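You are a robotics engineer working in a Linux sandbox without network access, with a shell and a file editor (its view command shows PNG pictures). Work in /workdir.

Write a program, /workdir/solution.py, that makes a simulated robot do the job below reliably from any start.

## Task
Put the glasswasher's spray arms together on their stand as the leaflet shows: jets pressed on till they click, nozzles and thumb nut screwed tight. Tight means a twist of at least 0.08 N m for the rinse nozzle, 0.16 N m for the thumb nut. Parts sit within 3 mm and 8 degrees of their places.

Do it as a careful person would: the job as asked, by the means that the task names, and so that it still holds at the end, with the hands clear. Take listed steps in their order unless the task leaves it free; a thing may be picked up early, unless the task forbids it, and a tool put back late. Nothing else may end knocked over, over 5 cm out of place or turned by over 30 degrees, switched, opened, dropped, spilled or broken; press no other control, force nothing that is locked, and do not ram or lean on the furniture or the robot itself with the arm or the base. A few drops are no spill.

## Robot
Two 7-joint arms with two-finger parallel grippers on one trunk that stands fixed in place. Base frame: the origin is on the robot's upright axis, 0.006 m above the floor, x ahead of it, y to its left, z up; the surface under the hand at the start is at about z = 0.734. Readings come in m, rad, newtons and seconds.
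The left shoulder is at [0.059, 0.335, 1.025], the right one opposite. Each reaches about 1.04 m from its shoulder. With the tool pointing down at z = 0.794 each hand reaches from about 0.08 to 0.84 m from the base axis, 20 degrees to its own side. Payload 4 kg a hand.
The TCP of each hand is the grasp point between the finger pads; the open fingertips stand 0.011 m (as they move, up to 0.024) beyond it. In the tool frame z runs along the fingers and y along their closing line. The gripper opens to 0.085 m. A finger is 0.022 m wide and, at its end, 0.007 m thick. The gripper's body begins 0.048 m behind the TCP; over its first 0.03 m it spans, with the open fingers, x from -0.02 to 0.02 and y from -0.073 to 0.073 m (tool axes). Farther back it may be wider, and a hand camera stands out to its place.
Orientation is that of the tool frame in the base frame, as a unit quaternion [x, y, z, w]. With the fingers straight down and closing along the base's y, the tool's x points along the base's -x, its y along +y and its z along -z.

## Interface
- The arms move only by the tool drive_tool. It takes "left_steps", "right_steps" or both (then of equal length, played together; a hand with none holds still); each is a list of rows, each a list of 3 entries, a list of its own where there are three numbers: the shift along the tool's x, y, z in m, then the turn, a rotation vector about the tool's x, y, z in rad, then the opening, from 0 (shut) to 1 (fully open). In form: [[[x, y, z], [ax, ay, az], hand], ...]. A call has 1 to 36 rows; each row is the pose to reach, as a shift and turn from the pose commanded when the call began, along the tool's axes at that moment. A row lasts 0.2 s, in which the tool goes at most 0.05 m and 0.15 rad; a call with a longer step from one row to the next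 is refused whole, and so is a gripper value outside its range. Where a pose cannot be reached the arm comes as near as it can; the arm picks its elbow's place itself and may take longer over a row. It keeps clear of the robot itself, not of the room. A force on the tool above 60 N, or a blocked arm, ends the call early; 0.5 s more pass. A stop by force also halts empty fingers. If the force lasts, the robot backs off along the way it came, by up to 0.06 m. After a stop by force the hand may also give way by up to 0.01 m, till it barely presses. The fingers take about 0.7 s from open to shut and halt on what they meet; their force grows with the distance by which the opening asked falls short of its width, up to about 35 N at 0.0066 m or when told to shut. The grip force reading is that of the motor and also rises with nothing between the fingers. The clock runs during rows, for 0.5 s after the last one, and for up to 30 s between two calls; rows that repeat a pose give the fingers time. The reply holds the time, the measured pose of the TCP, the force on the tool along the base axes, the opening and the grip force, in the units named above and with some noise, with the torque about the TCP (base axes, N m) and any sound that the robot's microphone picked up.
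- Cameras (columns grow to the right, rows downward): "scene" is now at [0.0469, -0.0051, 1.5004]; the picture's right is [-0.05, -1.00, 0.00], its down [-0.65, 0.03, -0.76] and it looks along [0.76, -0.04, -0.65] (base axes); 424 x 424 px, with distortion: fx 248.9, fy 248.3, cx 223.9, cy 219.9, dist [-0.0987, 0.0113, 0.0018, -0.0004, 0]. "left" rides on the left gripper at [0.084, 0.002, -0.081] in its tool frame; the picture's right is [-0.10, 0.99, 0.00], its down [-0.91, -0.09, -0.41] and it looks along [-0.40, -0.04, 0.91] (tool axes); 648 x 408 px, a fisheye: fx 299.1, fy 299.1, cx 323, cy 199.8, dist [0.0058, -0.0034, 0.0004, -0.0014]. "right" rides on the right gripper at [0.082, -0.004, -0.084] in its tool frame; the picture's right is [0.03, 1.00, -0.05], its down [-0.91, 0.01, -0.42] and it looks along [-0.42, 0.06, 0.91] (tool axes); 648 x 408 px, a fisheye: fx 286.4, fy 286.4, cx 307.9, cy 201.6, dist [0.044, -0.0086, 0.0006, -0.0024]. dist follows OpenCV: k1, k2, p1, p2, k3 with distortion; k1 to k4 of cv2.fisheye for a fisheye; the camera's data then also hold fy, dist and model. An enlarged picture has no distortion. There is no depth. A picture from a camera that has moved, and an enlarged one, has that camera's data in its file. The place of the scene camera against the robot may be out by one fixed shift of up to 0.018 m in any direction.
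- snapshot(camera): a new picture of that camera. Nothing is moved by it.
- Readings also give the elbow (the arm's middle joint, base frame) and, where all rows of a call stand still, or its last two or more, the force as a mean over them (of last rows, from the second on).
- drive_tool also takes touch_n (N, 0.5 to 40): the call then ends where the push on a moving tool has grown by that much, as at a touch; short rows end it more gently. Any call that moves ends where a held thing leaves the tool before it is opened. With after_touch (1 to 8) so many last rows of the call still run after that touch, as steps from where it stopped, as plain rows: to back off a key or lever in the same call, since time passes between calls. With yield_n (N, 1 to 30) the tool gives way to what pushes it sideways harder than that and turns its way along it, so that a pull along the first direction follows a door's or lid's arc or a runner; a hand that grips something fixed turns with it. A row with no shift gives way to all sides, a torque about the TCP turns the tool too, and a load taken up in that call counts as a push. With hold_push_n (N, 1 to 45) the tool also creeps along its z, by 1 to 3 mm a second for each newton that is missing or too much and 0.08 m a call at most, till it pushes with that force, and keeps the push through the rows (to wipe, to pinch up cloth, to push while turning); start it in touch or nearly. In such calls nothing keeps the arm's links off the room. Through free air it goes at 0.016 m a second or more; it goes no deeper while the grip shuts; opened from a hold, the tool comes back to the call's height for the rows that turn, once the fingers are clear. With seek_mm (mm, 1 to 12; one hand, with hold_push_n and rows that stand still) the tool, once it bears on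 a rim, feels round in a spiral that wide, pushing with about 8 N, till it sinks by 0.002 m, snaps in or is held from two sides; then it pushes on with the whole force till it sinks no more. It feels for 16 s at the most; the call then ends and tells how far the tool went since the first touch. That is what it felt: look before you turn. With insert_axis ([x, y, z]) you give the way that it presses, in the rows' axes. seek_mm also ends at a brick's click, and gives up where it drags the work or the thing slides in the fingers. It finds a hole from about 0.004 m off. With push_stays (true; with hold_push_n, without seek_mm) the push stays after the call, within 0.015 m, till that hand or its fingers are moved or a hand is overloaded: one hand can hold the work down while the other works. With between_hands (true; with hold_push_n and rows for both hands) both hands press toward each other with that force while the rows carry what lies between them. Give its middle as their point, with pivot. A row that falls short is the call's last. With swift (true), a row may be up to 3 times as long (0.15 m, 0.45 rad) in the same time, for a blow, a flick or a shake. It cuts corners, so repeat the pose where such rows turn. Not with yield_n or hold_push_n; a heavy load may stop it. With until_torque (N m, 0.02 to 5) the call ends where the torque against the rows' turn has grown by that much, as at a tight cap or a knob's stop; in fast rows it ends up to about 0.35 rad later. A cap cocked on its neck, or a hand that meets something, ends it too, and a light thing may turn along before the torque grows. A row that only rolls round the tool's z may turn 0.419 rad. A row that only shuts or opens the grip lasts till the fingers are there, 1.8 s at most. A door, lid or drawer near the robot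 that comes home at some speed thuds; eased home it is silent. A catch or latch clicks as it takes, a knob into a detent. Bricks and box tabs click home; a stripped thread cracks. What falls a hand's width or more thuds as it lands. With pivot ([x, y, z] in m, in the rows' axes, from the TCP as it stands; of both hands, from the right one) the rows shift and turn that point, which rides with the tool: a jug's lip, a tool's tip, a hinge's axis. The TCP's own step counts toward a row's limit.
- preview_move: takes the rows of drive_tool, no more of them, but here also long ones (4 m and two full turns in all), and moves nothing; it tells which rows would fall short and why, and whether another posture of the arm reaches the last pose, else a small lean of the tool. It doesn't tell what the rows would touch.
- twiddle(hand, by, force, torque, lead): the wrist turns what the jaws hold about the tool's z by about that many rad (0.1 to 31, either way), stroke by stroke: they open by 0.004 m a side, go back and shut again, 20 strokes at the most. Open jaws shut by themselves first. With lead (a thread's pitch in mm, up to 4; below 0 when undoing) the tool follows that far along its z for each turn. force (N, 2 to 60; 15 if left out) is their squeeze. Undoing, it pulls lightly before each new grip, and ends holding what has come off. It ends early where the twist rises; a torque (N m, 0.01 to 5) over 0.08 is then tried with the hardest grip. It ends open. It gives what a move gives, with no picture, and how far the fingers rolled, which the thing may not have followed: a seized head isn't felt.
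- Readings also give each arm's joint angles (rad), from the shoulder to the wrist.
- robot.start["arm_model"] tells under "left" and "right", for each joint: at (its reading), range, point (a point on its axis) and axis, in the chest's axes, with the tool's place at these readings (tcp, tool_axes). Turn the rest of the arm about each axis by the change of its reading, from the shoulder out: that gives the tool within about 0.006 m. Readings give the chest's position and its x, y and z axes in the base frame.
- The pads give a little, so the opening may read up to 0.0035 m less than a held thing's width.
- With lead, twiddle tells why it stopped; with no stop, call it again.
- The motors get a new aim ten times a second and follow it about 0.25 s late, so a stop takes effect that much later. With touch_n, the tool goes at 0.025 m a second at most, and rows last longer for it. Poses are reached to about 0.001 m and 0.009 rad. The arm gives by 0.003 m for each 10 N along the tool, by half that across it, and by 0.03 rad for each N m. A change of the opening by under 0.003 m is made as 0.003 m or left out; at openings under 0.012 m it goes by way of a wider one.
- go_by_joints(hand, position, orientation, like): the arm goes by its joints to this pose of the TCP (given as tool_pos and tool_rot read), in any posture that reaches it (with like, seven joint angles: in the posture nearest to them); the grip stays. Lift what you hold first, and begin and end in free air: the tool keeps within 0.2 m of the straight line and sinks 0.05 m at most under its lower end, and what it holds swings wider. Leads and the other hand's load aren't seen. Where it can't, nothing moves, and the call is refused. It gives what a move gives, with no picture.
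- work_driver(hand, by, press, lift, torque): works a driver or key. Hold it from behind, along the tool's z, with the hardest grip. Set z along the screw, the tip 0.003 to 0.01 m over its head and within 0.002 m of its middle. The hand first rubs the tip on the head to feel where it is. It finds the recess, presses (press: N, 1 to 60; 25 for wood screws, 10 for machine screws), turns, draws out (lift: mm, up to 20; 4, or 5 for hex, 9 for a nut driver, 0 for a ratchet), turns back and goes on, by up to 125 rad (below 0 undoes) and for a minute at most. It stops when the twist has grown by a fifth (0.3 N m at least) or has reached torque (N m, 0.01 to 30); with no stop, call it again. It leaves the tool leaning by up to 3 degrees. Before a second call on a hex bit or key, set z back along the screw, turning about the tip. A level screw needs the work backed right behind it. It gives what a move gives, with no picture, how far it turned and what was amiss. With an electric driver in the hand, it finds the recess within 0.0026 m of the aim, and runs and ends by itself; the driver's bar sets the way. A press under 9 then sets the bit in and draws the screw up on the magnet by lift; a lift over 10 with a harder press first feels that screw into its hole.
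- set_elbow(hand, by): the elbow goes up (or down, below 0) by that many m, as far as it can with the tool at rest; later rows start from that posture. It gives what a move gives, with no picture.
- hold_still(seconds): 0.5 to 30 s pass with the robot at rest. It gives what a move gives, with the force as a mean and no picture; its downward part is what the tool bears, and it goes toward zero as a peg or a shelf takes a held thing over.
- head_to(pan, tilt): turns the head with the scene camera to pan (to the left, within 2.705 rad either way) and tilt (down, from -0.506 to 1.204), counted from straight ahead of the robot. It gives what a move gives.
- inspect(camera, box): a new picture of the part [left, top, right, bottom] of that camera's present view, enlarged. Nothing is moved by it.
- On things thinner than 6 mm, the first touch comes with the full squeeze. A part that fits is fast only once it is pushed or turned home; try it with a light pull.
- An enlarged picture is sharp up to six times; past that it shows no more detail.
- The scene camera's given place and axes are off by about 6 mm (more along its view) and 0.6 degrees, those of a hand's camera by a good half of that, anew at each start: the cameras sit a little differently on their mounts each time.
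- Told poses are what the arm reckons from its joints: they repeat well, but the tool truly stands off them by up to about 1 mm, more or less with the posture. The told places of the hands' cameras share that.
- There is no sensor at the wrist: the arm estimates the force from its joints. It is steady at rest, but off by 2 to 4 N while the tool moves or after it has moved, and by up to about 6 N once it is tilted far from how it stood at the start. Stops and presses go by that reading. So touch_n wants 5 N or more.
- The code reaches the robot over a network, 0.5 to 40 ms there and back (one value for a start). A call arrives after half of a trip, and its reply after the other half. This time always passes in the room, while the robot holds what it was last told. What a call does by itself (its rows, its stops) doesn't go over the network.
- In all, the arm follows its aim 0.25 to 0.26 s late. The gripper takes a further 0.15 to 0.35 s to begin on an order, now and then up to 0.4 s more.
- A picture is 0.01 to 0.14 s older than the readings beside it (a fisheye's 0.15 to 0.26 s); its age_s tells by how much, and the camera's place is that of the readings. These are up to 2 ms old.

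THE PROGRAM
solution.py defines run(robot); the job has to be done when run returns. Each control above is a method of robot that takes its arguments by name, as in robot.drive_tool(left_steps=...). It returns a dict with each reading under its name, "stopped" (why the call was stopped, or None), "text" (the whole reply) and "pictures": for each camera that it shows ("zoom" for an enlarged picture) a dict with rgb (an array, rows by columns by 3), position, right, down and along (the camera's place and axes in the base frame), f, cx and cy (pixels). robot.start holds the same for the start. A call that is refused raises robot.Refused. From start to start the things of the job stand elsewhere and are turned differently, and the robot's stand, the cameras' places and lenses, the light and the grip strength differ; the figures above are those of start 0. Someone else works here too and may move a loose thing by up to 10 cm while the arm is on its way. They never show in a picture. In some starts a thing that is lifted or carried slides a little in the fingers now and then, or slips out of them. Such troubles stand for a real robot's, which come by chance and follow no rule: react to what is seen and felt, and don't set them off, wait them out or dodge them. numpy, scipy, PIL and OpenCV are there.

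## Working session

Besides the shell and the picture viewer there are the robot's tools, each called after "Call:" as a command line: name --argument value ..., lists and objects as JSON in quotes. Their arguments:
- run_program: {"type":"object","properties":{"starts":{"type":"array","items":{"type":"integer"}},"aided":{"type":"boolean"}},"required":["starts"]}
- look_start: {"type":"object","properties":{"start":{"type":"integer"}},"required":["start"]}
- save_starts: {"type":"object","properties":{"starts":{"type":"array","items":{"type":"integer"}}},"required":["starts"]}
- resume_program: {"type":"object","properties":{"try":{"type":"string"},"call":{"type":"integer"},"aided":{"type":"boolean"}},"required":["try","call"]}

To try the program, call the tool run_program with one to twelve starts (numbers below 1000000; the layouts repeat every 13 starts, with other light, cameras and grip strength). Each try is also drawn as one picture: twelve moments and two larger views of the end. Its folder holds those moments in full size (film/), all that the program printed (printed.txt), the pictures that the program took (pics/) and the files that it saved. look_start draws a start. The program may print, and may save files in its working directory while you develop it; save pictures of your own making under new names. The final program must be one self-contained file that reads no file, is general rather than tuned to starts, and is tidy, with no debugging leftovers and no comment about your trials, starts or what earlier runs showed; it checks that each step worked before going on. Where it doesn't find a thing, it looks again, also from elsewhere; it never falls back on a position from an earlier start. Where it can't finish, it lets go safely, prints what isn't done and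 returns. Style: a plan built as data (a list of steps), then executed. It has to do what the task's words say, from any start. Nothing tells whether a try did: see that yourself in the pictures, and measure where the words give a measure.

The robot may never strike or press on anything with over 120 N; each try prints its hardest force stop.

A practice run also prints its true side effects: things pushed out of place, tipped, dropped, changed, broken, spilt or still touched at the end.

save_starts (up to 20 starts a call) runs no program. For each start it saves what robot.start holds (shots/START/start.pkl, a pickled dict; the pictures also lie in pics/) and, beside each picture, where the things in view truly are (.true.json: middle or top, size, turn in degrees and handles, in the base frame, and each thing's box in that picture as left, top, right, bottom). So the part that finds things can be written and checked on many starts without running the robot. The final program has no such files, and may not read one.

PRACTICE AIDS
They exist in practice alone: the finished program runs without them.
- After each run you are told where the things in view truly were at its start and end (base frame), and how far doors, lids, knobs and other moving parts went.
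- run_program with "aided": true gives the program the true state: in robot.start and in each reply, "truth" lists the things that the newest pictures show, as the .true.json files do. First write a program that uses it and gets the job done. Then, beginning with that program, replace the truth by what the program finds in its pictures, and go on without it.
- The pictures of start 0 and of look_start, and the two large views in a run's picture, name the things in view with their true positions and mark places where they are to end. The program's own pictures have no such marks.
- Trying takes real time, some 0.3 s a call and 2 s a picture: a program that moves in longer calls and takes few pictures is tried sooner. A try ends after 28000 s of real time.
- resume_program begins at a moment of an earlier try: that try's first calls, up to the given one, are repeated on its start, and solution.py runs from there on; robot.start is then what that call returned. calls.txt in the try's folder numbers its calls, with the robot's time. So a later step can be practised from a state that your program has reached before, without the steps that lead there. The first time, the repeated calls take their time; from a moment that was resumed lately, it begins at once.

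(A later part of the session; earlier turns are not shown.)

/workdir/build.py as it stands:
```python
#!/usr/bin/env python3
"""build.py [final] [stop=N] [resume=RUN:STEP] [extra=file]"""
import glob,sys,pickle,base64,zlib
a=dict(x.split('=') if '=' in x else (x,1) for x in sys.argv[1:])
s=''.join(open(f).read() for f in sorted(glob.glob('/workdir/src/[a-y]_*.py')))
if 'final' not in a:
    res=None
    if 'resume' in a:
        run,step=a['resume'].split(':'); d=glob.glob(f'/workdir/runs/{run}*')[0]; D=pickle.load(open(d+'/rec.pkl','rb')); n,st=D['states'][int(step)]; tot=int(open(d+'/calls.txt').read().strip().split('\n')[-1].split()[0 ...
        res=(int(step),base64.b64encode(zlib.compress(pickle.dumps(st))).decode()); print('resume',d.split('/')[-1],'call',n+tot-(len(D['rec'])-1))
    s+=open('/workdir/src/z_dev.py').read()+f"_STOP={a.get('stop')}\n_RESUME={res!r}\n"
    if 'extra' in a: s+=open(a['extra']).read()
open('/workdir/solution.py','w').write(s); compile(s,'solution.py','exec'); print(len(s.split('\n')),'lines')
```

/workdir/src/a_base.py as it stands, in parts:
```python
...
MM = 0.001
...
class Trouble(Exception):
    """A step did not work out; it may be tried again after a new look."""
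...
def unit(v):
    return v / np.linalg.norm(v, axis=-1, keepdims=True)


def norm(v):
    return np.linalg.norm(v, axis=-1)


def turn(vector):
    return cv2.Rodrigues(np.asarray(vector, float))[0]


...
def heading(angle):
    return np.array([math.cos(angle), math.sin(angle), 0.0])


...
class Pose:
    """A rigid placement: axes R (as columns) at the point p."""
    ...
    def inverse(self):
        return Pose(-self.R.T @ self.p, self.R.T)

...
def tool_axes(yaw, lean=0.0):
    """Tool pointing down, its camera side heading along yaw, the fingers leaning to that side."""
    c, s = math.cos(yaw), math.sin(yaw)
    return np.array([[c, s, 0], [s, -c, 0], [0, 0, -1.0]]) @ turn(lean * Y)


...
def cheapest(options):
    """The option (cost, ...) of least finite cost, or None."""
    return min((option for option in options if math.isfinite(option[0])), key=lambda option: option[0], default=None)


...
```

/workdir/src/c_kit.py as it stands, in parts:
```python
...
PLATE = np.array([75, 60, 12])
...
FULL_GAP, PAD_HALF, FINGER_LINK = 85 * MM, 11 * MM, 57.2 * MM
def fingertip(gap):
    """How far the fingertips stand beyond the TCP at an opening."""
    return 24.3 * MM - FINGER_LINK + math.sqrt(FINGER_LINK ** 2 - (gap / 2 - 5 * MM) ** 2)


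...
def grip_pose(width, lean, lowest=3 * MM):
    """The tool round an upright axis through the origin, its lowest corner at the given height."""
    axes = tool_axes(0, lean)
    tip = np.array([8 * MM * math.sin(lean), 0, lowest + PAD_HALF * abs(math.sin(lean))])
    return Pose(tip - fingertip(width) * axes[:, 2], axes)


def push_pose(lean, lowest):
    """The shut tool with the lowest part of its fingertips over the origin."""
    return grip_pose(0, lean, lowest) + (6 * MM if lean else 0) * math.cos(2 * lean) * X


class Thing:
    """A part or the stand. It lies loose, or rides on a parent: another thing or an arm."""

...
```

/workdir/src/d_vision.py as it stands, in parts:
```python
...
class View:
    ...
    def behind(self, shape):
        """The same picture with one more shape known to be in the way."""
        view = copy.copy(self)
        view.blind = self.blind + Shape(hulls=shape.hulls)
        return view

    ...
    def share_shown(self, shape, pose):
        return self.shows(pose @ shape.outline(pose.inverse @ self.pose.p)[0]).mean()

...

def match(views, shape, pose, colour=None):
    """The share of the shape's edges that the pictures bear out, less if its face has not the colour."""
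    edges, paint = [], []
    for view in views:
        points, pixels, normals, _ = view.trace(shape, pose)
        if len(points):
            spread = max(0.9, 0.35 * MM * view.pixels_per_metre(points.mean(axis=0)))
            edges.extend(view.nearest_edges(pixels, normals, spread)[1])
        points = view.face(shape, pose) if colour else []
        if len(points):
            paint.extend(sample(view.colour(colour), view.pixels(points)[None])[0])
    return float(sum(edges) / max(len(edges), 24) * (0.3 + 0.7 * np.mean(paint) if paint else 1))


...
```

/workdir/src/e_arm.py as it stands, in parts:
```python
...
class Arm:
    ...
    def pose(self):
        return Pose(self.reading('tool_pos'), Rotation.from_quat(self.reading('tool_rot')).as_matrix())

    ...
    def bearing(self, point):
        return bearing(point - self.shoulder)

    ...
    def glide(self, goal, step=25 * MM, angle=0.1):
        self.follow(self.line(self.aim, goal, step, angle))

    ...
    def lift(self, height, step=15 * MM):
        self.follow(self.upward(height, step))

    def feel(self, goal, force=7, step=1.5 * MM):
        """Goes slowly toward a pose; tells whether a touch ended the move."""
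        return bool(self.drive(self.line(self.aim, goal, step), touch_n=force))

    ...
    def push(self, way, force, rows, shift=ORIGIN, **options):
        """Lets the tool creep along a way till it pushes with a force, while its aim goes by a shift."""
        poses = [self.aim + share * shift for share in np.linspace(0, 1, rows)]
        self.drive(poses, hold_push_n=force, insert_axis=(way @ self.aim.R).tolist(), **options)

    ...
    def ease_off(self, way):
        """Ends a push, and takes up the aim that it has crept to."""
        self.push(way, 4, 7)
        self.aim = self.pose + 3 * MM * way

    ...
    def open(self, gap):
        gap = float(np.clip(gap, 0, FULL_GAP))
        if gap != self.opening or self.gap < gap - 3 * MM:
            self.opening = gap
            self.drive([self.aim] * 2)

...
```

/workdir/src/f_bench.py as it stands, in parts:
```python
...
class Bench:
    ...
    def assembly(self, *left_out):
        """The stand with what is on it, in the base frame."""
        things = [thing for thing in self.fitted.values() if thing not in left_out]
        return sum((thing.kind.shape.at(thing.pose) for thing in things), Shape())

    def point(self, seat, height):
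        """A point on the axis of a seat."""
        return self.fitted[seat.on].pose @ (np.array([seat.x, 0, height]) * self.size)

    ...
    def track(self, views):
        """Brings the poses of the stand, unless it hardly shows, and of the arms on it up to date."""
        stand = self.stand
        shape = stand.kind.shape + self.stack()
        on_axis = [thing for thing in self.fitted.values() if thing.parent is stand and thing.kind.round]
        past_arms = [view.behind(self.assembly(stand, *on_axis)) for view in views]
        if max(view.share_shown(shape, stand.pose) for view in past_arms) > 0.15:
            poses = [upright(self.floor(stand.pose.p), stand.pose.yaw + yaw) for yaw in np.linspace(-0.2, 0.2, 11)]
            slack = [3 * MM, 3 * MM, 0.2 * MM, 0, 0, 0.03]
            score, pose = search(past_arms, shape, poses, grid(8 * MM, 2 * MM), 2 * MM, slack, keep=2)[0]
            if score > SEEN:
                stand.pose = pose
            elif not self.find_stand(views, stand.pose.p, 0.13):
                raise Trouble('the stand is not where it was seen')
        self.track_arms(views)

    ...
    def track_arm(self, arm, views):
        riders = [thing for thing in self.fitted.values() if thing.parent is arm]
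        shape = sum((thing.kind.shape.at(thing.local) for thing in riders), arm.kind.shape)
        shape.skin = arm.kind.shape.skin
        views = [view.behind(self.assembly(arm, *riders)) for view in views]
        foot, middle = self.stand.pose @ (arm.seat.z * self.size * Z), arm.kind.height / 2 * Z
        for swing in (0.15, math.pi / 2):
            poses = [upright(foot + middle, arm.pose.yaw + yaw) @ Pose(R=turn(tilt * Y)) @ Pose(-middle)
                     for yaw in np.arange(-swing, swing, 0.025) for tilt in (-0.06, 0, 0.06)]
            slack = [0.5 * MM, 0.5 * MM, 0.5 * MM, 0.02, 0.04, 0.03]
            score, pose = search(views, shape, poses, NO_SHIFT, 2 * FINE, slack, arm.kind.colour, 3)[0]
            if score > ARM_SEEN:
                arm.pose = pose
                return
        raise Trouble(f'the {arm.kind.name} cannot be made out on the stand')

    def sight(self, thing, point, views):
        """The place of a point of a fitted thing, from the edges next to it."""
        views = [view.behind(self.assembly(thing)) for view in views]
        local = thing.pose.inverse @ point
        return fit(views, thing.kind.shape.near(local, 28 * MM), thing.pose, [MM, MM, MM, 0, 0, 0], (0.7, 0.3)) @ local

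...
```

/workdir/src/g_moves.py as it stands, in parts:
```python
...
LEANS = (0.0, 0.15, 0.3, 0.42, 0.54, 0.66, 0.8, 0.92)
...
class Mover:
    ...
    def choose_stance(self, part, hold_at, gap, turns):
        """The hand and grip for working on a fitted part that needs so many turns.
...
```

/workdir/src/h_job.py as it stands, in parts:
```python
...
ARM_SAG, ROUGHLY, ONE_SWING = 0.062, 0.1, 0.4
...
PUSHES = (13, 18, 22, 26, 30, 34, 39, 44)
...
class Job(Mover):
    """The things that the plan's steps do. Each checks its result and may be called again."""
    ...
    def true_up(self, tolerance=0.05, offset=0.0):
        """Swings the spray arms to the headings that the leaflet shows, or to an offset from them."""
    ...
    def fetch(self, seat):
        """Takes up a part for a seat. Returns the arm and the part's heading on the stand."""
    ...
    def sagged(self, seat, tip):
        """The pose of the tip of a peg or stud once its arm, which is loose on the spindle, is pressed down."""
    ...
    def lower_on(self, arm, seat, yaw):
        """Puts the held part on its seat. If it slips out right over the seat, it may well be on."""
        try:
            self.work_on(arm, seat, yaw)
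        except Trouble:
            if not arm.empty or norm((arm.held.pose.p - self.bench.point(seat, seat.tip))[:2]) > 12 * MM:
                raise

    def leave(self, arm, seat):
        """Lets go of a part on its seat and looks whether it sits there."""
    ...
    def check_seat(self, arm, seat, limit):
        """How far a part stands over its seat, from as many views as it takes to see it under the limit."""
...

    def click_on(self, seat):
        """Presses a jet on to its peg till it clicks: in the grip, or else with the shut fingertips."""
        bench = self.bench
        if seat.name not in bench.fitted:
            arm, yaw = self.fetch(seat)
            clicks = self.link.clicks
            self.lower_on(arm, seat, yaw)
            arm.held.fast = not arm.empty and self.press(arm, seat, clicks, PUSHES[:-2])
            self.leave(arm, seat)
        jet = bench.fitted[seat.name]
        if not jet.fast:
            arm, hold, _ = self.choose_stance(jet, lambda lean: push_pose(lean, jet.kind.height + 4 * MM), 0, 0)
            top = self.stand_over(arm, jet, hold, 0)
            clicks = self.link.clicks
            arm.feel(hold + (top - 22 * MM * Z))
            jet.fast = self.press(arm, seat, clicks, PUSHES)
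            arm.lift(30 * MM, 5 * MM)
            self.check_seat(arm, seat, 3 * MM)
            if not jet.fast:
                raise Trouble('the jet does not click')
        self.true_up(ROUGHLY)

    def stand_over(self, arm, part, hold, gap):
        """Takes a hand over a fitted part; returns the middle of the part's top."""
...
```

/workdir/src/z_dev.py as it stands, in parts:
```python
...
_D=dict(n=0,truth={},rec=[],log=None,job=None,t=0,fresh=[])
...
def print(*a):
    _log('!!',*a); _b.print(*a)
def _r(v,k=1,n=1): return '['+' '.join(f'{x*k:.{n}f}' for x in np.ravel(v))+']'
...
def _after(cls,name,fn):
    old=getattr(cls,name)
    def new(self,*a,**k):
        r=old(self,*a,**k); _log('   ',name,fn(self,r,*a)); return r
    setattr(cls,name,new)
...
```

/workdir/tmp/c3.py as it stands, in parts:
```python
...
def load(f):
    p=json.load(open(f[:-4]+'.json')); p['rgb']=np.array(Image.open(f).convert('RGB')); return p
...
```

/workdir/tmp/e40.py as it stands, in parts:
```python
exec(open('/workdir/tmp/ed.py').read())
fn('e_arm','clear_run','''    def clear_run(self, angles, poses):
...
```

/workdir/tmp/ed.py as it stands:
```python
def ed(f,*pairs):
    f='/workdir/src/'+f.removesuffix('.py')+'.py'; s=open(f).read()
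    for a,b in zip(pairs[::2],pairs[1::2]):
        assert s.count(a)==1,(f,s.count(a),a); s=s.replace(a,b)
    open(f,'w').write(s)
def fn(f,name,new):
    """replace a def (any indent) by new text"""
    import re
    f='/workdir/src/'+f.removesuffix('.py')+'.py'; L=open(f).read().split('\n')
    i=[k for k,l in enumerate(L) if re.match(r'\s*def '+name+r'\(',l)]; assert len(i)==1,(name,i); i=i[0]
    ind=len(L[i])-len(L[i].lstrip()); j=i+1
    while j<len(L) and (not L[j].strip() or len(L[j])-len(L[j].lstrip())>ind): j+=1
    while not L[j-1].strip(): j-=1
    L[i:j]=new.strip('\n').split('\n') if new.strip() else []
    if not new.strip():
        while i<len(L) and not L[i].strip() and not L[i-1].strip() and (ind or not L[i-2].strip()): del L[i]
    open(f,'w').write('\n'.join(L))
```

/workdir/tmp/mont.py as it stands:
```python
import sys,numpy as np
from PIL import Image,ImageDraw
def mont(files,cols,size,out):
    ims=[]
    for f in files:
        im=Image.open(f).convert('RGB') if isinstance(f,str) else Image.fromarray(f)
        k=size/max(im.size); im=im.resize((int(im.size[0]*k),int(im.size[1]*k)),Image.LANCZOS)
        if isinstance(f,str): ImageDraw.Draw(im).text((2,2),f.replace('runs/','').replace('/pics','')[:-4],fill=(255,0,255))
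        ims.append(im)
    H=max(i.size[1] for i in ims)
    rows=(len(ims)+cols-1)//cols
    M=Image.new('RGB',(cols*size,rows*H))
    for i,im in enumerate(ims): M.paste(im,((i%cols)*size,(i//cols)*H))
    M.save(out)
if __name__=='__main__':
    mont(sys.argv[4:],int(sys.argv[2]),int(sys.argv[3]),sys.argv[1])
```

```bash
cd /workdir && python3 - <<'EOF'
exec(open('/workdir/tmp/ed.py').read())
ed('d_vision','''def match(views, shape, pose, colour=None):''','''def in_sight(views, shape, pose):
    """Whether the pictures should show enough of a shape to find it by."""
    return max(view.share_shown(shape, pose) for view in views) > 0.15


def match(views, shape, pose, colour=None):''')
ed('f_bench','''        """Brings the poses of the stand, unless it hardly shows, and of the arms on it up to date."""''',
'''        """Brings the poses of the stand and of the arms on it up to date, as far as they are in sight."""''',
'if max(view.share_shown(shape, stand.pose) for view in past_arms) > 0.15:','if in_sight(past_arms, shape, stand.pose):',
'''        views = [view.behind(self.assembly(arm, *riders)) for view in views]
''','''        views = [view.behind(self.assembly(arm, *riders)) for view in views]
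        if not in_sight(views, shape, arm.pose):
            return
''')
fn('c_kit','push_pose','''
def push_pose(lean, lowest):
    """The shut tool with the lowest part of its fingertips over the origin."""
    axes = tool_axes(0, lean)
    edge = min((axes @ [side * (PAD_HALF - MM), 0, fingertip(0)] for side in (0, -1, 1)), key=lambda point: point[2])
    return Pose(lowest * Z - edge, axes)
''')
fn('h_job','press','''
    def press(self, arm, seat, clicks, forces, slant):
        """Pushes on a jet, so much aslant toward the spindle, harder and harder till a click is heard.

        Then eases off, and tells whether the click came.
        """
        bench, start = self.bench, arm.pose
        way = unit(slant * heading(bearing(bench.stand.pose.p - bench.point(seat, 0))) - Z)
        for force in forces:
            if self.link.clicks > clicks or start.p[2] - arm.pose.p[2] > 10 * MM:
                break
            arm.push(way, force, 4)
        arm.ease_off(way)
        return self.link.clicks > clicks

    def swing_over_plate(self, seat):
        """Swings an outer peg over a corner of the stand's plate, where a straight push cannot tip the stand."""
        stand, corner = self.bench.stand.pose, bearing(PLATE)
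        peg = np.sign((stand.inverse @ self.bench.point(seat, 0))[0]) * abs(seat.x) * self.bench.size * X
        options = [(norm(stand @ (turn(offset * Z) @ peg) - arm.shoulder), offset)
                   for offset in (-corner, corner) for arm in self.hands]
        self.true_up(offset=cheapest(options)[1])

    def push_home(self, jet):
        """Presses a jet that sits loose on its peg with the shut fingertips, squarely, so that it does not cock."""
        seat = jet.seat
        if abs(seat.x) > PLATE[0]:
            self.swing_over_plate(seat)
        arm, hold, _ = self.choose_stance(jet, lambda lean: push_pose(lean, jet.kind.height + 4 * MM), 0, 0)
        rise = (jet.kind.height + (seat.z - seat.tip) * self.bench.size) * Z
        pressed = self.sagged(seat, self.stand_over(arm, jet, hold, 0) - rise) @ (hold + rise)
        arm.glide(pressed + (arm.aim.p[2] - pressed.p[2] - 6 * MM) * Z)
        clicks = self.link.clicks
        arm.feel(pressed + -14 * MM * Z)
        jet.fast = self.press(arm, seat, clicks, PUSHES, ARM_SAG)
        arm.lift(30 * MM, 5 * MM)
        self.check_seat(arm, seat, 3 * MM)
        if not jet.fast:
            raise Trouble('the jet does not click')
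''')
fn('h_job','click_on','''
    def click_on(self, seat):
        """Presses a jet on to its peg till it clicks: in the grip, or else with the shut fingertips.

        Out beyond the stand's plate the push in the grip is aimed inward, so that the stand does not tip.
        """
        fitted = self.bench.fitted
        if seat.name not in fitted:
            arm, yaw = self.fetch(seat)
            clicks, slant = self.link.clicks, 0.45 if abs(seat.x) > PLATE[0] else ARM_SAG
            self.lower_on(arm, seat, yaw)
            arm.held.fast = not arm.empty and self.press(arm, seat, clicks, PUSHES[:-2], slant)
            self.leave(arm, seat)
        if not fitted[seat.name].fast:
            self.push_home(fitted[seat.name])
        self.true_up(ROUGHLY)
''')
EOF
grep -n "def glide" -A10 src/e_arm.py; grep -n "def feel" -A8 src/e_arm.py; grep -n "def tool_axes" -A5 src/*.py; grep -n "def fingertip" -A4 src/c_kit.py
cat > tmp/t1.py <<'EOF'
exec(open('/workdir/tmp/dev.py').read())
for l in LEANS: print(l,(push_pose(l,0).p*1000).round(1),((grip_pose(0,l,0)+(6*MM if l else 0)*math.cos(2*l)*X).p*1000).round(1))
EOF
python3 tmp/t1.py; ls runs/044_start52/pics/*.png | sed 's/.*\///' | sort -n | head -34 | tr '\n' ' '; echo; ls runs/044_start60/pics/*.png | sed 's/.*\///' | sort -n | head -34 | tr '\n' ' '
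```

```text
225:    def glide(self, goal, step=25 * MM, angle=0.1):
226-        self.follow(self.line(self.aim, goal, step, angle))
227-
228-    def upward(self, height, step):
229-        return [self.within_reach(pose) for pose in self.line(self.aim, self.aim + height * Z, step)]
230-
231-    def lift(self, height, step=15 * MM):
232-        self.follow(self.upward(height, step))
233-
234-    def feel(self, goal, force=7, step=1.5 * MM):
235-        """Goes slowly toward a pose; tells whether a touch ended the move."""
234:    def feel(self, goal, force=7, step=1.5 * MM):
235-        """Goes slowly toward a pose; tells whether a touch ended the move."""
236-        return bool(self.drive(self.line(self.aim, goal, step), touch_n=force))
237-
238-    def bear_on(self, goal):
239-        """Goes down toward a pose till the hand bears lightly on something."""
240-        if self.feel(goal):
241-            for pose in self.line(self.aim, goal, 2 * MM):
242-                if self.drive([pose]) or self.lag > 4.5 * MM:
src/a_base.py:88:def tool_axes(yaw, lean=0.0):
src/a_base.py-89-    """Tool pointing down, its camera side heading along yaw, the fingers leaning to that side."""
src/a_base.py-90-    c, s = math.cos(yaw), math.sin(yaw)
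src/a_base.py-91-    return np.array([[c, s, 0], [s, -c, 0], [0, 0, -1.0]]) @ turn(lean * Y)
src/a_base.py-92-
src/a_base.py-93-
60:def fingertip(gap):
61-    """How far the fingertips stand beyond the TCP at an opening."""
62-    return 24.3 * MM - FINGER_LINK + math.sqrt(FINGER_LINK ** 2 - (gap / 2 - 5 * MM) ** 2)
63-
64-
0.0 [ 0.   0.  24.1] [ 0.   0.  24.1]
0.15 [ 6.3  0.  25.3] [ 3.3  0.  25.5]
0.3 [ 2.4  0.  26. ] [ 0.2  0.  26.3]
0.42 [-0.7  0.  26.1] [-2.6  0.  26.5]
0.54 [-3.8  0.  25.8] [-5.4  0.  26.3]
0.66 [-6.9  0.  25.2] [-8.4  0.  25.8]
0.8 [-10.3   0.   24. ] [-11.7   0.   24.7]
0.92 [-13.1   0.   22.5] [-14.4   0.   23.3]
000_left.png 000_right.png 000_scene.png 001_scene.png 006_scene.png 009_right.png 010_zoom.png 014_zoom.png 017_zoom.png 021_zoom.png 025_zoom.png 029_zoom.png 033_zoom.png 036_zoom.png 040_zoom.png 046_left.png 047_zoom.png 051_zoom.png 054_zoom.png 058_zoom.png 063_left.png 064_zoom.png 068_zoom.png 071_zoom.png 075_zoom.png 079_zoom.png 082_zoom.png 086_zoom.png 090_zoom.png 093_zoom.png 098_left.png 099_zoom.png 100_zoom.png 101_zoom.png 
000_left.png 000_right.png 000_scene.png 001_scene.png 006_scene.png 008_right.png 009_zoom.png 013_zoom.png 016_zoom.png 020_right.png 021_zoom.png 025_zoom.png 028_zoom.png 032_zoom.png 035_zoom.png 039_zoom.png 043_zoom.png 046_zoom.png 050_zoom.png 055_right.png 056_zoom.png 057_zoom.png 058_zoom.png 059_zoom.png 061_zoom.png 062_zoom.png 063_zoom.png 064_zoom.png 068_right.png 069_zoom.png 070_zoom.png 071_zoom.png 072_zoom.png 073_zoom.png 
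```

```bash
cd /workdir; grep -n "def push_home\|def swing_over_plate\|def in_sight\|def press\|def click_on" src/*.py; python3 tmp/mont.py tmp/a.png 4 380 $(for n in 047 051 054 058; do echo runs/044_start52/pics/${n}_zoom.png; done) $(for n in 009 013 016 025; do echo runs/044_start60/pics/${n}_zoom.png; done)
```

```text
src/d_vision.py:137:def in_sight(views, shape, pose):
src/h_job.py:420:    def press(self, arm, seat, clicks, forces, slant):
src/h_job.py:434:    def swing_over_plate(self, seat):
src/h_job.py:442:    def push_home(self, jet):
src/h_job.py:459:    def click_on(self, seat):
```

View /workdir/tmp/a.png

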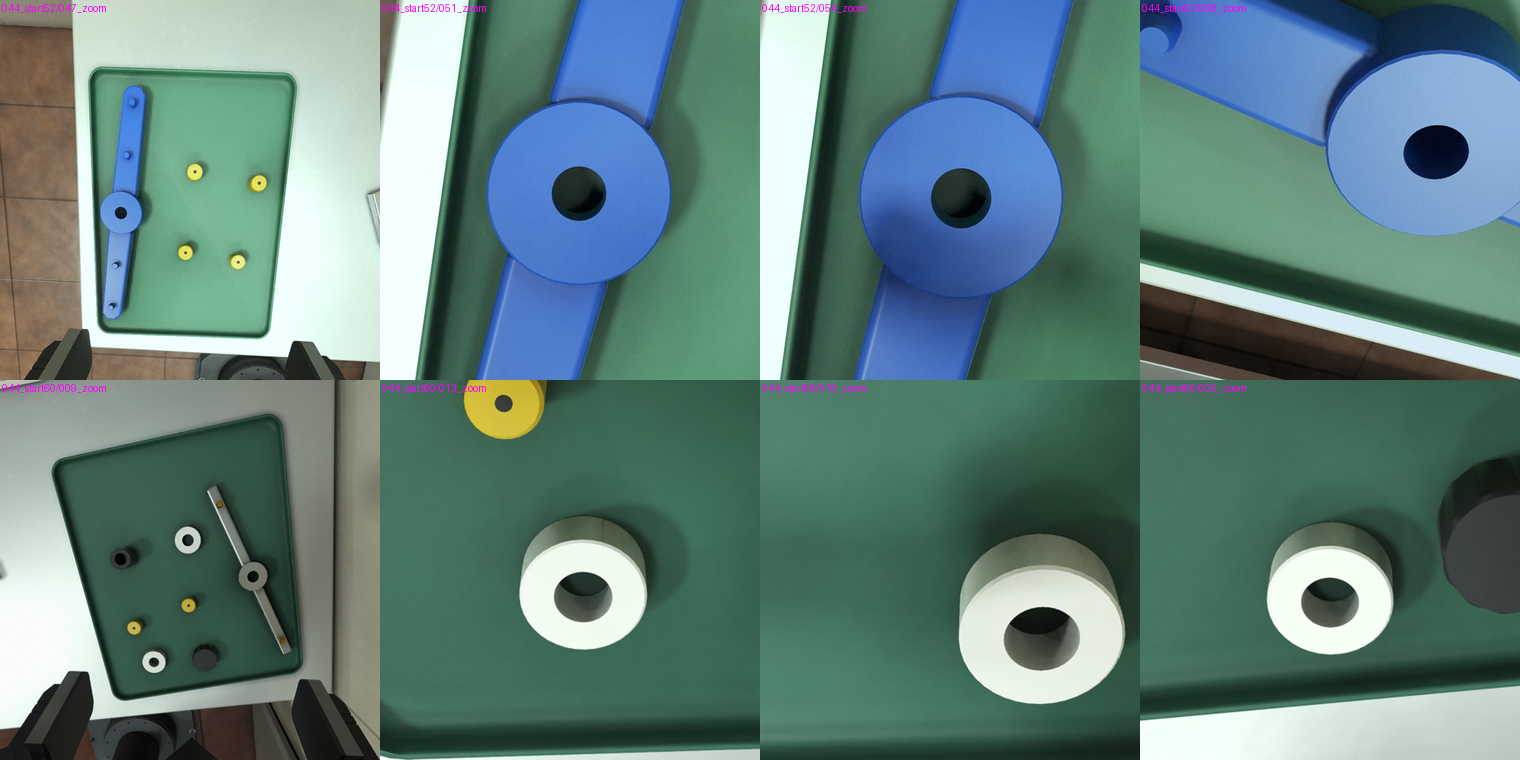

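```bash
cd /workdir && python3 - <<'EOF'
import json,numpy as np
for n in ('051','054','058','068','071','075','079'):
    d=json.load(open(f'/workdir/runs/044_start52/pics/{n}_zoom.json')); p=np.array(d['position']); a=np.array(d['along']); t=(0.764-p[2])/a[2]
    print(n,p.round(3),a.round(2),'aims at',(p+t*a).round(4),d.get('age_s'))
EOF
python3 tmp/mont.py tmp/a.png 4 380 $(for n in 047 064 068 075; do echo runs/044_start52/pics/${n}_zoom.png; done)
```

```text
051 [0.761 0.357 1.057] [-0.08  0.   -1.  ] aims at [0.7376 0.3569 0.764 ] 0.174
054 [0.752 0.355 0.937] [-0.08  0.   -1.  ] aims at [0.738  0.3555 0.764 ] 0.179
058 [0.761 0.23  0.915] [-0.13  0.61 -0.78] aims at [0.7356 0.3484 0.764 ] 0.177
068 [0.738 0.32  1.057] [-0.08  0.01 -1.  ] aims at [0.7143 0.3214 0.764 ] 0.182
071 [0.731 0.322 0.937] [-0.08  0.01 -1.  ] aims at [0.7168 0.3235 0.764 ] 0.188
075 [0.739 0.198 0.913] [-0.09  0.62 -0.78] aims at [0.721  0.3172 0.764 ] 0.18
079 [0.802 0.278 0.935] [-0.4   0.23 -0.89] aims at [0.7249 0.3221 0.764 ] 0.189
```

View /workdir/tmp/a.png

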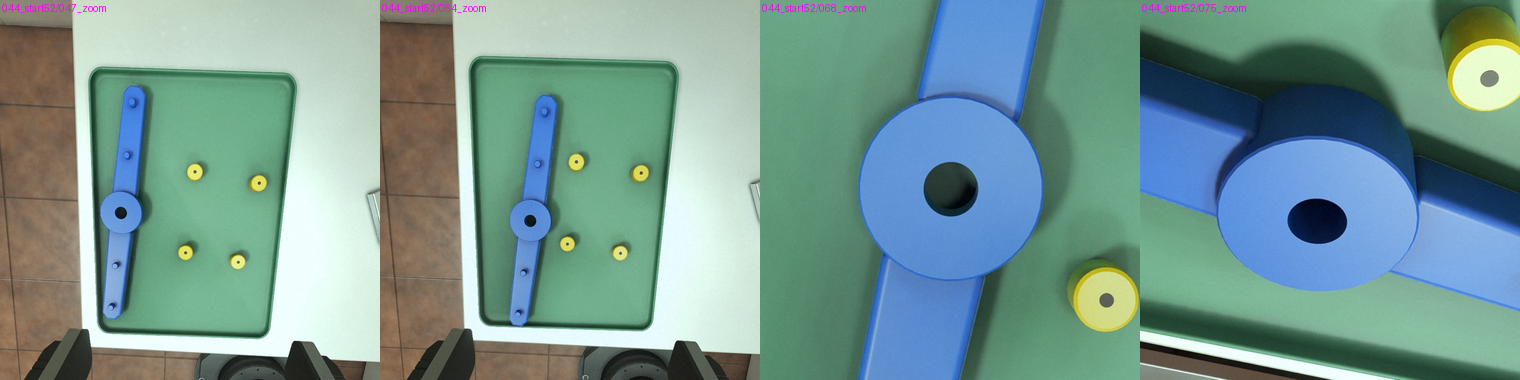

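```bash
cd /workdir; cat > tmp/weak.py <<'EOF'

_press=Job.press
Job.press=lambda s,arm,seat,clicks,forces,slant:_press(s,arm,seat,clicks,(7,) if arm.held else forces,slant)
def _pu(s,r,way,force,*a):
    T=lambda n:min([t for t in _D['fresh'] if t['name']==n] or [dict(centre=[0,0,0],tilt=-1,yaw=0)],key=lambda t:norm(np.array(t['centre'])-s.pose.p))
    j,w,st=T('wash jet'),T('wash arm'),T('spindle stand')
    return f"PU {force} held {bool(s.held)} jet t{j['tilt']} arm t{w['tilt']} y{w['yaw']} stand t{st['tilt']} y{st['yaw']} off {_r(s.pose.inverse@np.array(j['centre']),1000)}"
_after(Arm,'push',_pu)
EOF
./build.py stop=10 extra=tmp/weak.py
```

```text
2455 lines
```

Call:
run_program --starts '[53,55,57,58,60,61,62]' --aided true

```text
start 53: the program ran to its end; ended at 801 s after 456 calls; force stops 0; side effects: none; picture: runs/051_start53/film.png
truly, at the start (base frame, m): spindle stand middle [0.724, -0.079, 0.812], turned -85.0 degrees; bearing bush middle [0.556, -0.307, 0.759], turned 52.0 degrees; wash arm middle [0.679, 0.3, 0.765], turned 169.0 degrees; spacer sleeve middle [0.727, -0.329, 0.767], turned -76.0 degrees; rinse arm middle [0.694, -0.472, 0.763], turned -172.0 degrees; bearing bush middle [0.554, -0.382, 0.759], turned -163.0 degrees; wash jet middle [0.763, 0.207, 0.761], turned -121.0 degrees; wash jet middle [0.671, -0.36, 0.761], turned -62.0 degrees; wash jet middle [0.648, 0.17, 0.761], turned 170.0 degrees; wash jet middle [0.758, 0.141, 0.761], turned 121.0 degrees; rinse nozzle middle [0.658, -0.294, 0.762], turned -162.0 degrees; rinse nozzle middle [0.633, 0.232, 0.762], turned -63.0 degrees; thumb nut middle [0.717, -0.388, 0.762], turned -127.0 degrees; parts tray middle [0.68, -0.388, 0.756], turned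 -84.0 degrees; parts tray middle [0.694, 0.234, 0.756], turned -94.0 degrees
truly, at the end (base frame, m): spindle stand middle [0.724, -0.079, 0.812], turned -85.0 degrees; bearing bush middle [0.556, -0.307, 0.759], turned 52.0 degrees; wash arm middle [0.724, -0.079, 0.794], turned 97.0 degrees; spacer sleeve middle [0.727, -0.329, 0.767], turned -76.0 degrees; rinse arm middle [0.694, -0.472, 0.763], turned -172.0 degrees; bearing bush middle [0.724, -0.079, 0.775], turned -143.0 degrees; wash jet middle [0.717, -0.019, 0.807], turned -125.0 degrees; wash jet middle [0.737, -0.189, 0.807], turned -91.0 degrees; wash jet middle [0.731, -0.139, 0.807], turned 163.0 degrees; wash jet middle [0.711, 0.031, 0.807], turned 130.0 degrees; rinse nozzle middle [0.658, -0.294, 0.762], turned -162.0 degrees; rinse nozzle middle [0.633, 0.232, 0.762], turned -63.0 degrees; thumb nut middle [0.717, -0.388, 0.762], turned -127.0 degrees; parts tray middle [0.694, 0.234, 0.756], turned -94.0 degrees; parts tray middle [0.68, -0.388, 0.756], turned -84.0 degrees; glasswasher arm set leaflet middle [1.011, -0.298, 0.882], turned -78.0 degrees

start 55: the program ran to its end; ended at 813 s after 449 calls; force stops 0; side effects: none; picture: runs/051_start55/film.png
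truly, at the start (base frame, m): spindle stand middle [0.726, -0.132, 0.816], turned -104.0 degrees; bearing bush middle [0.763, -0.37, 0.758], turned -75.0 degrees; wash arm middle [0.699, 0.249, 0.764], turned -158.0 degrees; spacer sleeve middle [0.751, -0.295, 0.766], turned -79.0 degrees; rinse arm middle [0.685, -0.453, 0.762], turned -163.0 degrees; bearing bush middle [0.572, -0.381, 0.758], turned 18.0 degrees; wash jet middle [0.754, 0.162, 0.76], turned -138.0 degrees; wash jet middle [0.641, 0.174, 0.76], turned 94.0 degrees; wash jet middle [0.66, -0.29, 0.76], turned -46.0 degrees; wash jet middle [0.783, 0.104, 0.76], turned -23.0 degrees; rinse nozzle middle [0.683, 0.087, 0.761], turned -134.0 degrees; rinse nozzle middle [0.654, -0.38, 0.761], turned 88.0 degrees; thumb nut middle [0.56, -0.328, 0.761], turned 61.0 degrees; parts tray middle [0.704, 0.187, 0.753], turned -87.0 degrees; parts tray middle [0.687, -0.391, 0.753], turned -88.0 degrees
truly, at the end (base frame, m): spindle stand middle [0.726, -0.132, 0.816], turned -104.0 degrees; bearing bush middle [0.763, -0.37, 0.758], turned -75.0 degrees; wash arm middle [0.726, -0.133, 0.796], turned -104.0 degrees; spacer sleeve middle [0.751, -0.295, 0.766], turned -79.0 degrees; rinse arm middle [0.685, -0.453, 0.762], turned -163.0 degrees; bearing bush middle [0.726, -0.132, 0.775], turned 79.0 degrees; wash jet middle [0.711, -0.197, 0.811], turned -139.0 degrees; wash jet middle [0.742, -0.068, 0.811], turned 82.0 degrees; wash jet middle [0.755, -0.014, 0.811], turned -42.0 degrees; wash jet middle [0.697, -0.252, 0.811], turned -44.0 degrees; rinse nozzle middle [0.683, 0.087, 0.761], turned -134.0 degrees; rinse nozzle middle [0.654, -0.38, 0.761], turned 88.0 degrees; thumb nut middle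 [0.56, -0.328, 0.761], turned 61.0 degrees; parts tray middle [0.687, -0.391, 0.753], turned -88.0 degrees; parts tray middle [0.704, 0.187, 0.753], turned -87.0 degrees; glasswasher arm set leaflet middle [1.02, -0.336, 0.88], turned -95.0 degrees

start 57: the program ran to its end; ended at 882 s after 497 calls; force stops 0; side effects: none; picture: runs/051_start57/film.png
truly, at the start (base frame, m): spindle stand middle [0.715, 0.01, 0.815], turned -116.0 degrees; bearing bush middle [0.744, -0.304, 0.76], turned -177.0 degrees; wash arm middle [0.693, 0.401, 0.766], turned -179.0 degrees; spacer sleeve middle [0.743, -0.249, 0.768], turned -36.0 degrees; rinse arm middle [0.671, -0.402, 0.764], turned 179.0 degrees; bearing bush middle [0.593, -0.321, 0.76], turned 163.0 degrees; wash jet middle [0.766, 0.305, 0.762], turned -108.0 degrees; wash jet middle [0.668, 0.269, 0.762], turned 126.0 degrees; wash jet middle [0.648, 0.228, 0.762], turned 131.0 degrees; wash jet middle [0.661, -0.328, 0.762], turned 23.0 degrees; rinse nozzle middle [0.681, -0.227, 0.764], turned -7.0 degrees; rinse nozzle middle [0.758, 0.2, 0.764], turned -11.0 degrees; thumb nut middle [0.57, -0.215, 0.763], turned -39.0 degrees; parts tray middle [0.699, 0.314, 0.757], turned -88.0 degrees; parts tray middle [0.692, -0.314, 0.757], turned -92.0 degrees
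truly, at the end (base frame, m): spindle stand middle [0.715, 0.01, 0.815], turned -116.0 degrees; bearing bush middle [0.744, -0.304, 0.76], turned -177.0 degrees; wash arm middle [0.715, 0.01, 0.796], turned 63.0 degrees; spacer sleeve middle [0.743, -0.249, 0.768], turned -36.0 degrees; rinse arm middle [0.671, -0.402, 0.764], turned 179.0 degrees; bearing bush middle [0.715, 0.009, 0.776], turned -138.0 degrees; wash jet middle [0.768, 0.113, 0.81], turned -115.0 degrees; wash jet middle [0.744, 0.066, 0.81], turned 71.0 degrees; wash jet middle [0.662, -0.094, 0.81], turned 88.0 degrees; wash jet middle [0.686, -0.047, 0.81], turned 24.0 degrees; rinse nozzle middle [0.681, -0.227, 0.764], turned -7.0 degrees; rinse nozzle middle [0.758, 0.2, 0.764], turned -11.0 degrees; thumb nut middle [0.57, -0.215, 0.763], turned -39.0 degrees; parts tray middle [0.692, -0.314, 0.757], turned -92.0 degrees; glasswasher arm set leaflet middle [0.993, -0.209, 0.882], turned -90.0 degrees; parts tray middle [0.699, 0.314, 0.757], turned -88.0 degrees
calibrate the hand cameras: the wash arm is not where it was seen

start 58: the program ran to its end; ended at 855 s after 470 calls; force stops 0; side effects: none; picture: runs/051_start58/film.png
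truly, at the start (base frame, m): spindle stand middle [0.721, -0.096, 0.812], turned -104.0 degrees; bearing bush middle [0.608, -0.265, 0.755], turned 136.0 degrees; wash arm middle [0.745, 0.321, 0.761], turned 177.0 degrees; spacer sleeve middle [0.779, -0.279, 0.763], turned 143.0 degrees; rinse arm middle [0.702, -0.455, 0.759], turned -17.0 degrees; bearing bush middle [0.574, -0.344, 0.755], turned 22.0 degrees; wash jet middle [0.776, 0.183, 0.757], turned 38.0 degrees; wash jet middle [0.68, 0.204, 0.757], turned 150.0 degrees; wash jet middle [0.648, 0.143, 0.757], turned -47.0 degrees; wash jet middle [0.79, 0.132, 0.757], turned -93.0 degrees; rinse nozzle middle [0.652, -0.301, 0.758], turned 34.0 degrees; rinse nozzle middle [0.667, -0.366, 0.758], turned -19.0 degrees; thumb nut middle [0.734, -0.371, 0.758], turned 137.0 degrees; parts tray middle [0.695, -0.382, 0.751], turned -97.0 degrees
truly, at the end (base frame, m): spindle stand middle [0.721, -0.096, 0.812], turned -104.0 degrees; bearing bush middle [0.608, -0.265, 0.755], turned 136.0 degrees; wash arm middle [0.722, -0.097, 0.792], turned 76.0 degrees; spacer sleeve middle [0.779, -0.279, 0.763], turned 143.0 degrees; rinse arm middle [0.702, -0.455, 0.759], turned -17.0 degrees; bearing bush middle [0.722, -0.097, 0.772], turned 70.0 degrees; wash jet middle [0.737, -0.034, 0.807], turned 11.0 degrees; wash jet middle [0.706, -0.159, 0.807], turned 149.0 degrees; wash jet middle [0.693, -0.212, 0.807], turned -78.0 degrees; wash jet middle [0.75, 0.019, 0.807], turned -77.0 degrees; rinse nozzle middle [0.652, -0.301, 0.758], turned 34.0 degrees; rinse nozzle middle [0.667, -0.366, 0.758], turned -19.0 degrees; thumb nut middle [0.734, -0.371, 0.758], turned 137.0 degrees; parts tray middle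 [0.695, -0.382, 0.751], turned -97.0 degrees; parts tray middle [0.731, 0.22, 0.751], turned -101.0 degrees; glasswasher arm set leaflet middle [1.037, -0.29, 0.877], turned -91.0 degrees

start 60: the program ran to its end; ended at 915 s after 590 calls; force stops 0; side effects: none; picture: runs/051_start60/film.png
truly, at the start (base frame, m): spindle stand middle [0.632, -0.458, 0.816], turned -121.0 degrees; bearing bush middle [0.326, -0.554, 0.76], turned 180.0 degrees; wash arm middle [0.834, -0.162, 0.766], turned 146.0 degrees; spacer sleeve middle [0.446, -0.627, 0.768], turned 122.0 degrees; rinse arm middle [0.318, -0.724, 0.764], turned 162.0 degrees; bearing bush middle [0.405, -0.698, 0.76], turned 115.0 degrees; wash jet middle [0.805, -0.271, 0.762], turned -43.0 degrees; wash jet middle [0.348, -0.643, 0.762], turned 55.0 degrees; wash jet middle [0.377, -0.572, 0.762], turned -118.0 degrees; rinse nozzle middle [0.68, -0.254, 0.763], turned 3.0 degrees; rinse nozzle middle [0.748, -0.17, 0.763], turned 153.0 degrees; thumb nut middle [0.281, -0.606, 0.763], turned -39.0 degrees; parts tray middle [0.375, -0.667, 0.756], turned -125.0 degrees; glasswasher arm set leaflet middle [0.682, -0.808, 0.882], turned -126.0 degrees
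truly, at the end (base frame, m): spindle stand middle [0.632, -0.458, 0.816], turned -121.0 degrees; bearing bush middle [0.632, -0.458, 0.777], turned -67.0 degrees; wash arm middle [0.631, -0.458, 0.797], turned -120.0 degrees; spacer sleeve middle [0.446, -0.627, 0.768], turned 122.0 degrees; rinse arm middle [0.318, -0.724, 0.764], turned 162.0 degrees; bearing bush middle [0.479, -0.552, 0.764], turned -137.0 degrees; wash jet middle [0.572, -0.559, 0.811], turned -110.0 degrees; wash jet middle [0.69, -0.356, 0.811], turned 101.0 degrees; wash jet middle [0.663, -0.403, 0.811], turned -33.0 degrees; wash jet middle [0.599, -0.512, 0.811], turned -143.0 degrees; rinse nozzle middle [0.68, -0.254, 0.763], turned 3.0 degrees; rinse nozzle middle [0.748, -0.17, 0.763], turned 153.0 degrees; thumb nut middle [0.281, -0.606, 0.763], turned -39.0 degrees; parts tray middle [0.375, -0.667, 0.756], turned -125.0 degrees; parts tray middle [0.781, -0.209, 0.756], turned -132.0 degrees; glasswasher arm set leaflet middle [0.682, -0.808, 0.882], turned -126.0 degrees
put on the lower bush: the bush is no longer between the fingers

start 61: the program ran to its end; ended at 743 s after 398 calls; force stops 0; side effects: none; picture: runs/051_start61/film.png
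truly, at the start (base frame, m): spindle stand middle [0.568, -0.441, 0.808], turned -153.0 degrees; bearing bush middle [0.308, -0.529, 0.75], turned -92.0 degrees; wash arm middle [0.836, -0.176, 0.757], turned 126.0 degrees; spacer sleeve middle [0.421, -0.673, 0.758], turned 140.0 degrees; rinse arm middle [0.277, -0.725, 0.754], turned 141.0 degrees; bearing bush middle [0.248, -0.599, 0.75], turned 55.0 degrees; wash jet middle [0.761, -0.234, 0.752], turned -30.0 degrees; wash jet middle [0.713, -0.27, 0.752], turned -96.0 degrees; wash jet middle [0.759, -0.307, 0.752], turned 161.0 degrees; rinse nozzle middle [0.347, -0.596, 0.754], turned -46.0 degrees; rinse nozzle middle [0.338, -0.653, 0.754], turned 2.0 degrees; thumb nut middle [0.373, -0.692, 0.753], turned 158.0 degrees; parts tray middle [0.334, -0.679, 0.746], turned -131.0 degrees; glasswasher arm set leaflet middle [0.653, -0.775, 0.872], turned -134.0 degrees
truly, at the end (base frame, m): spindle stand middle [0.568, -0.441, 0.808], turned -153.0 degrees; bearing bush middle [0.308, -0.529, 0.75], turned -92.0 degrees; wash arm middle [0.568, -0.44, 0.788], turned -152.0 degrees; spacer sleeve middle [0.421, -0.673, 0.758], turned 140.0 degrees; rinse arm middle [0.277, -0.725, 0.754], turned 141.0 degrees; bearing bush middle [0.568, -0.44, 0.767], turned -120.0 degrees; wash jet middle [0.461, -0.498, 0.803], turned -14.0 degrees; wash jet middle [0.51, -0.471, 0.803], turned -71.0 degrees; wash jet middle [0.675, -0.383, 0.803], turned -83.0 degrees; wash jet middle [0.626, -0.409, 0.803], turned 146.0 degrees; rinse nozzle middle [0.347, -0.596, 0.754], turned -46.0 degrees; rinse nozzle middle [0.338, -0.653, 0.754], turned 2.0 degrees; thumb nut middle [0.373, -0.692, 0.753], turned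 158.0 degrees; parts tray middle [0.334, -0.679, 0.746], turned -131.0 degrees; glasswasher arm set leaflet middle [0.653, -0.775, 0.872], turned -134.0 degrees; parts tray middle [0.798, -0.225, 0.746], turned -135.0 degrees

start 62: the program ran to its end; ended at 743 s after 419 calls; force stops 0; side effects: none; picture: runs/051_start62/film.png
truly, at the start (base frame, m): spindle stand middle [0.606, -0.483, 0.811], turned -96.0 degrees; bearing bush middle [0.306, -0.553, 0.755], turned 7.0 degrees; wash arm middle [0.854, -0.155, 0.761], turned 166.0 degrees; spacer sleeve middle [0.48, -0.628, 0.763], turned -60.0 degrees; rinse arm middle [0.327, -0.739, 0.759], turned 153.0 degrees; bearing bush middle [0.445, -0.697, 0.755], turned 103.0 degrees; wash jet middle [0.75, -0.185, 0.757], turned -94.0 degrees; wash jet middle [0.347, -0.657, 0.757], turned 39.0 degrees; wash jet middle [0.385, -0.593, 0.757], turned 41.0 degrees; rinse nozzle middle [0.869, -0.226, 0.758], turned 95.0 degrees; thumb nut middle [0.302, -0.613, 0.758], turned -35.0 degrees; parts tray middle [0.381, -0.679, 0.751], turned -122.0 degrees
truly, at the end (base frame, m): spindle stand middle [0.606, -0.483, 0.811], turned -96.0 degrees; bearing bush middle [0.306, -0.553, 0.755], turned 7.0 degrees; wash arm middle [0.605, -0.484, 0.791], turned 85.0 degrees; spacer sleeve middle [0.48, -0.628, 0.763], turned -60.0 degrees; rinse arm middle [0.327, -0.739, 0.759], turned 153.0 degrees; bearing bush middle [0.606, -0.484, 0.771], turned 128.0 degrees; wash jet middle [0.61, -0.421, 0.806], turned -94.0 degrees; wash jet middle [0.615, -0.367, 0.806], turned -95.0 degrees; wash jet middle [0.6, -0.547, 0.806], turned 108.0 degrees; wash jet middle [0.596, -0.6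, 0.806], turned 46.0 degrees; rinse nozzle middle [0.82, -0.276, 0.758], turned -92.0 degrees; rinse nozzle middle [0.869, -0.226, 0.758], turned 95.0 degrees; thumb nut middle [0.302, -0.613, 0.758], turned -35.0 degrees; parts tray middle [0.381, -0.679, 0.751], turned -122.0 degrees; glasswasher arm set leaflet middle [0.678, -0.811, 0.877], turned -133.0 degrees; parts tray middle [0.811, -0.2, 0.751], turned -120.0 degrees
```

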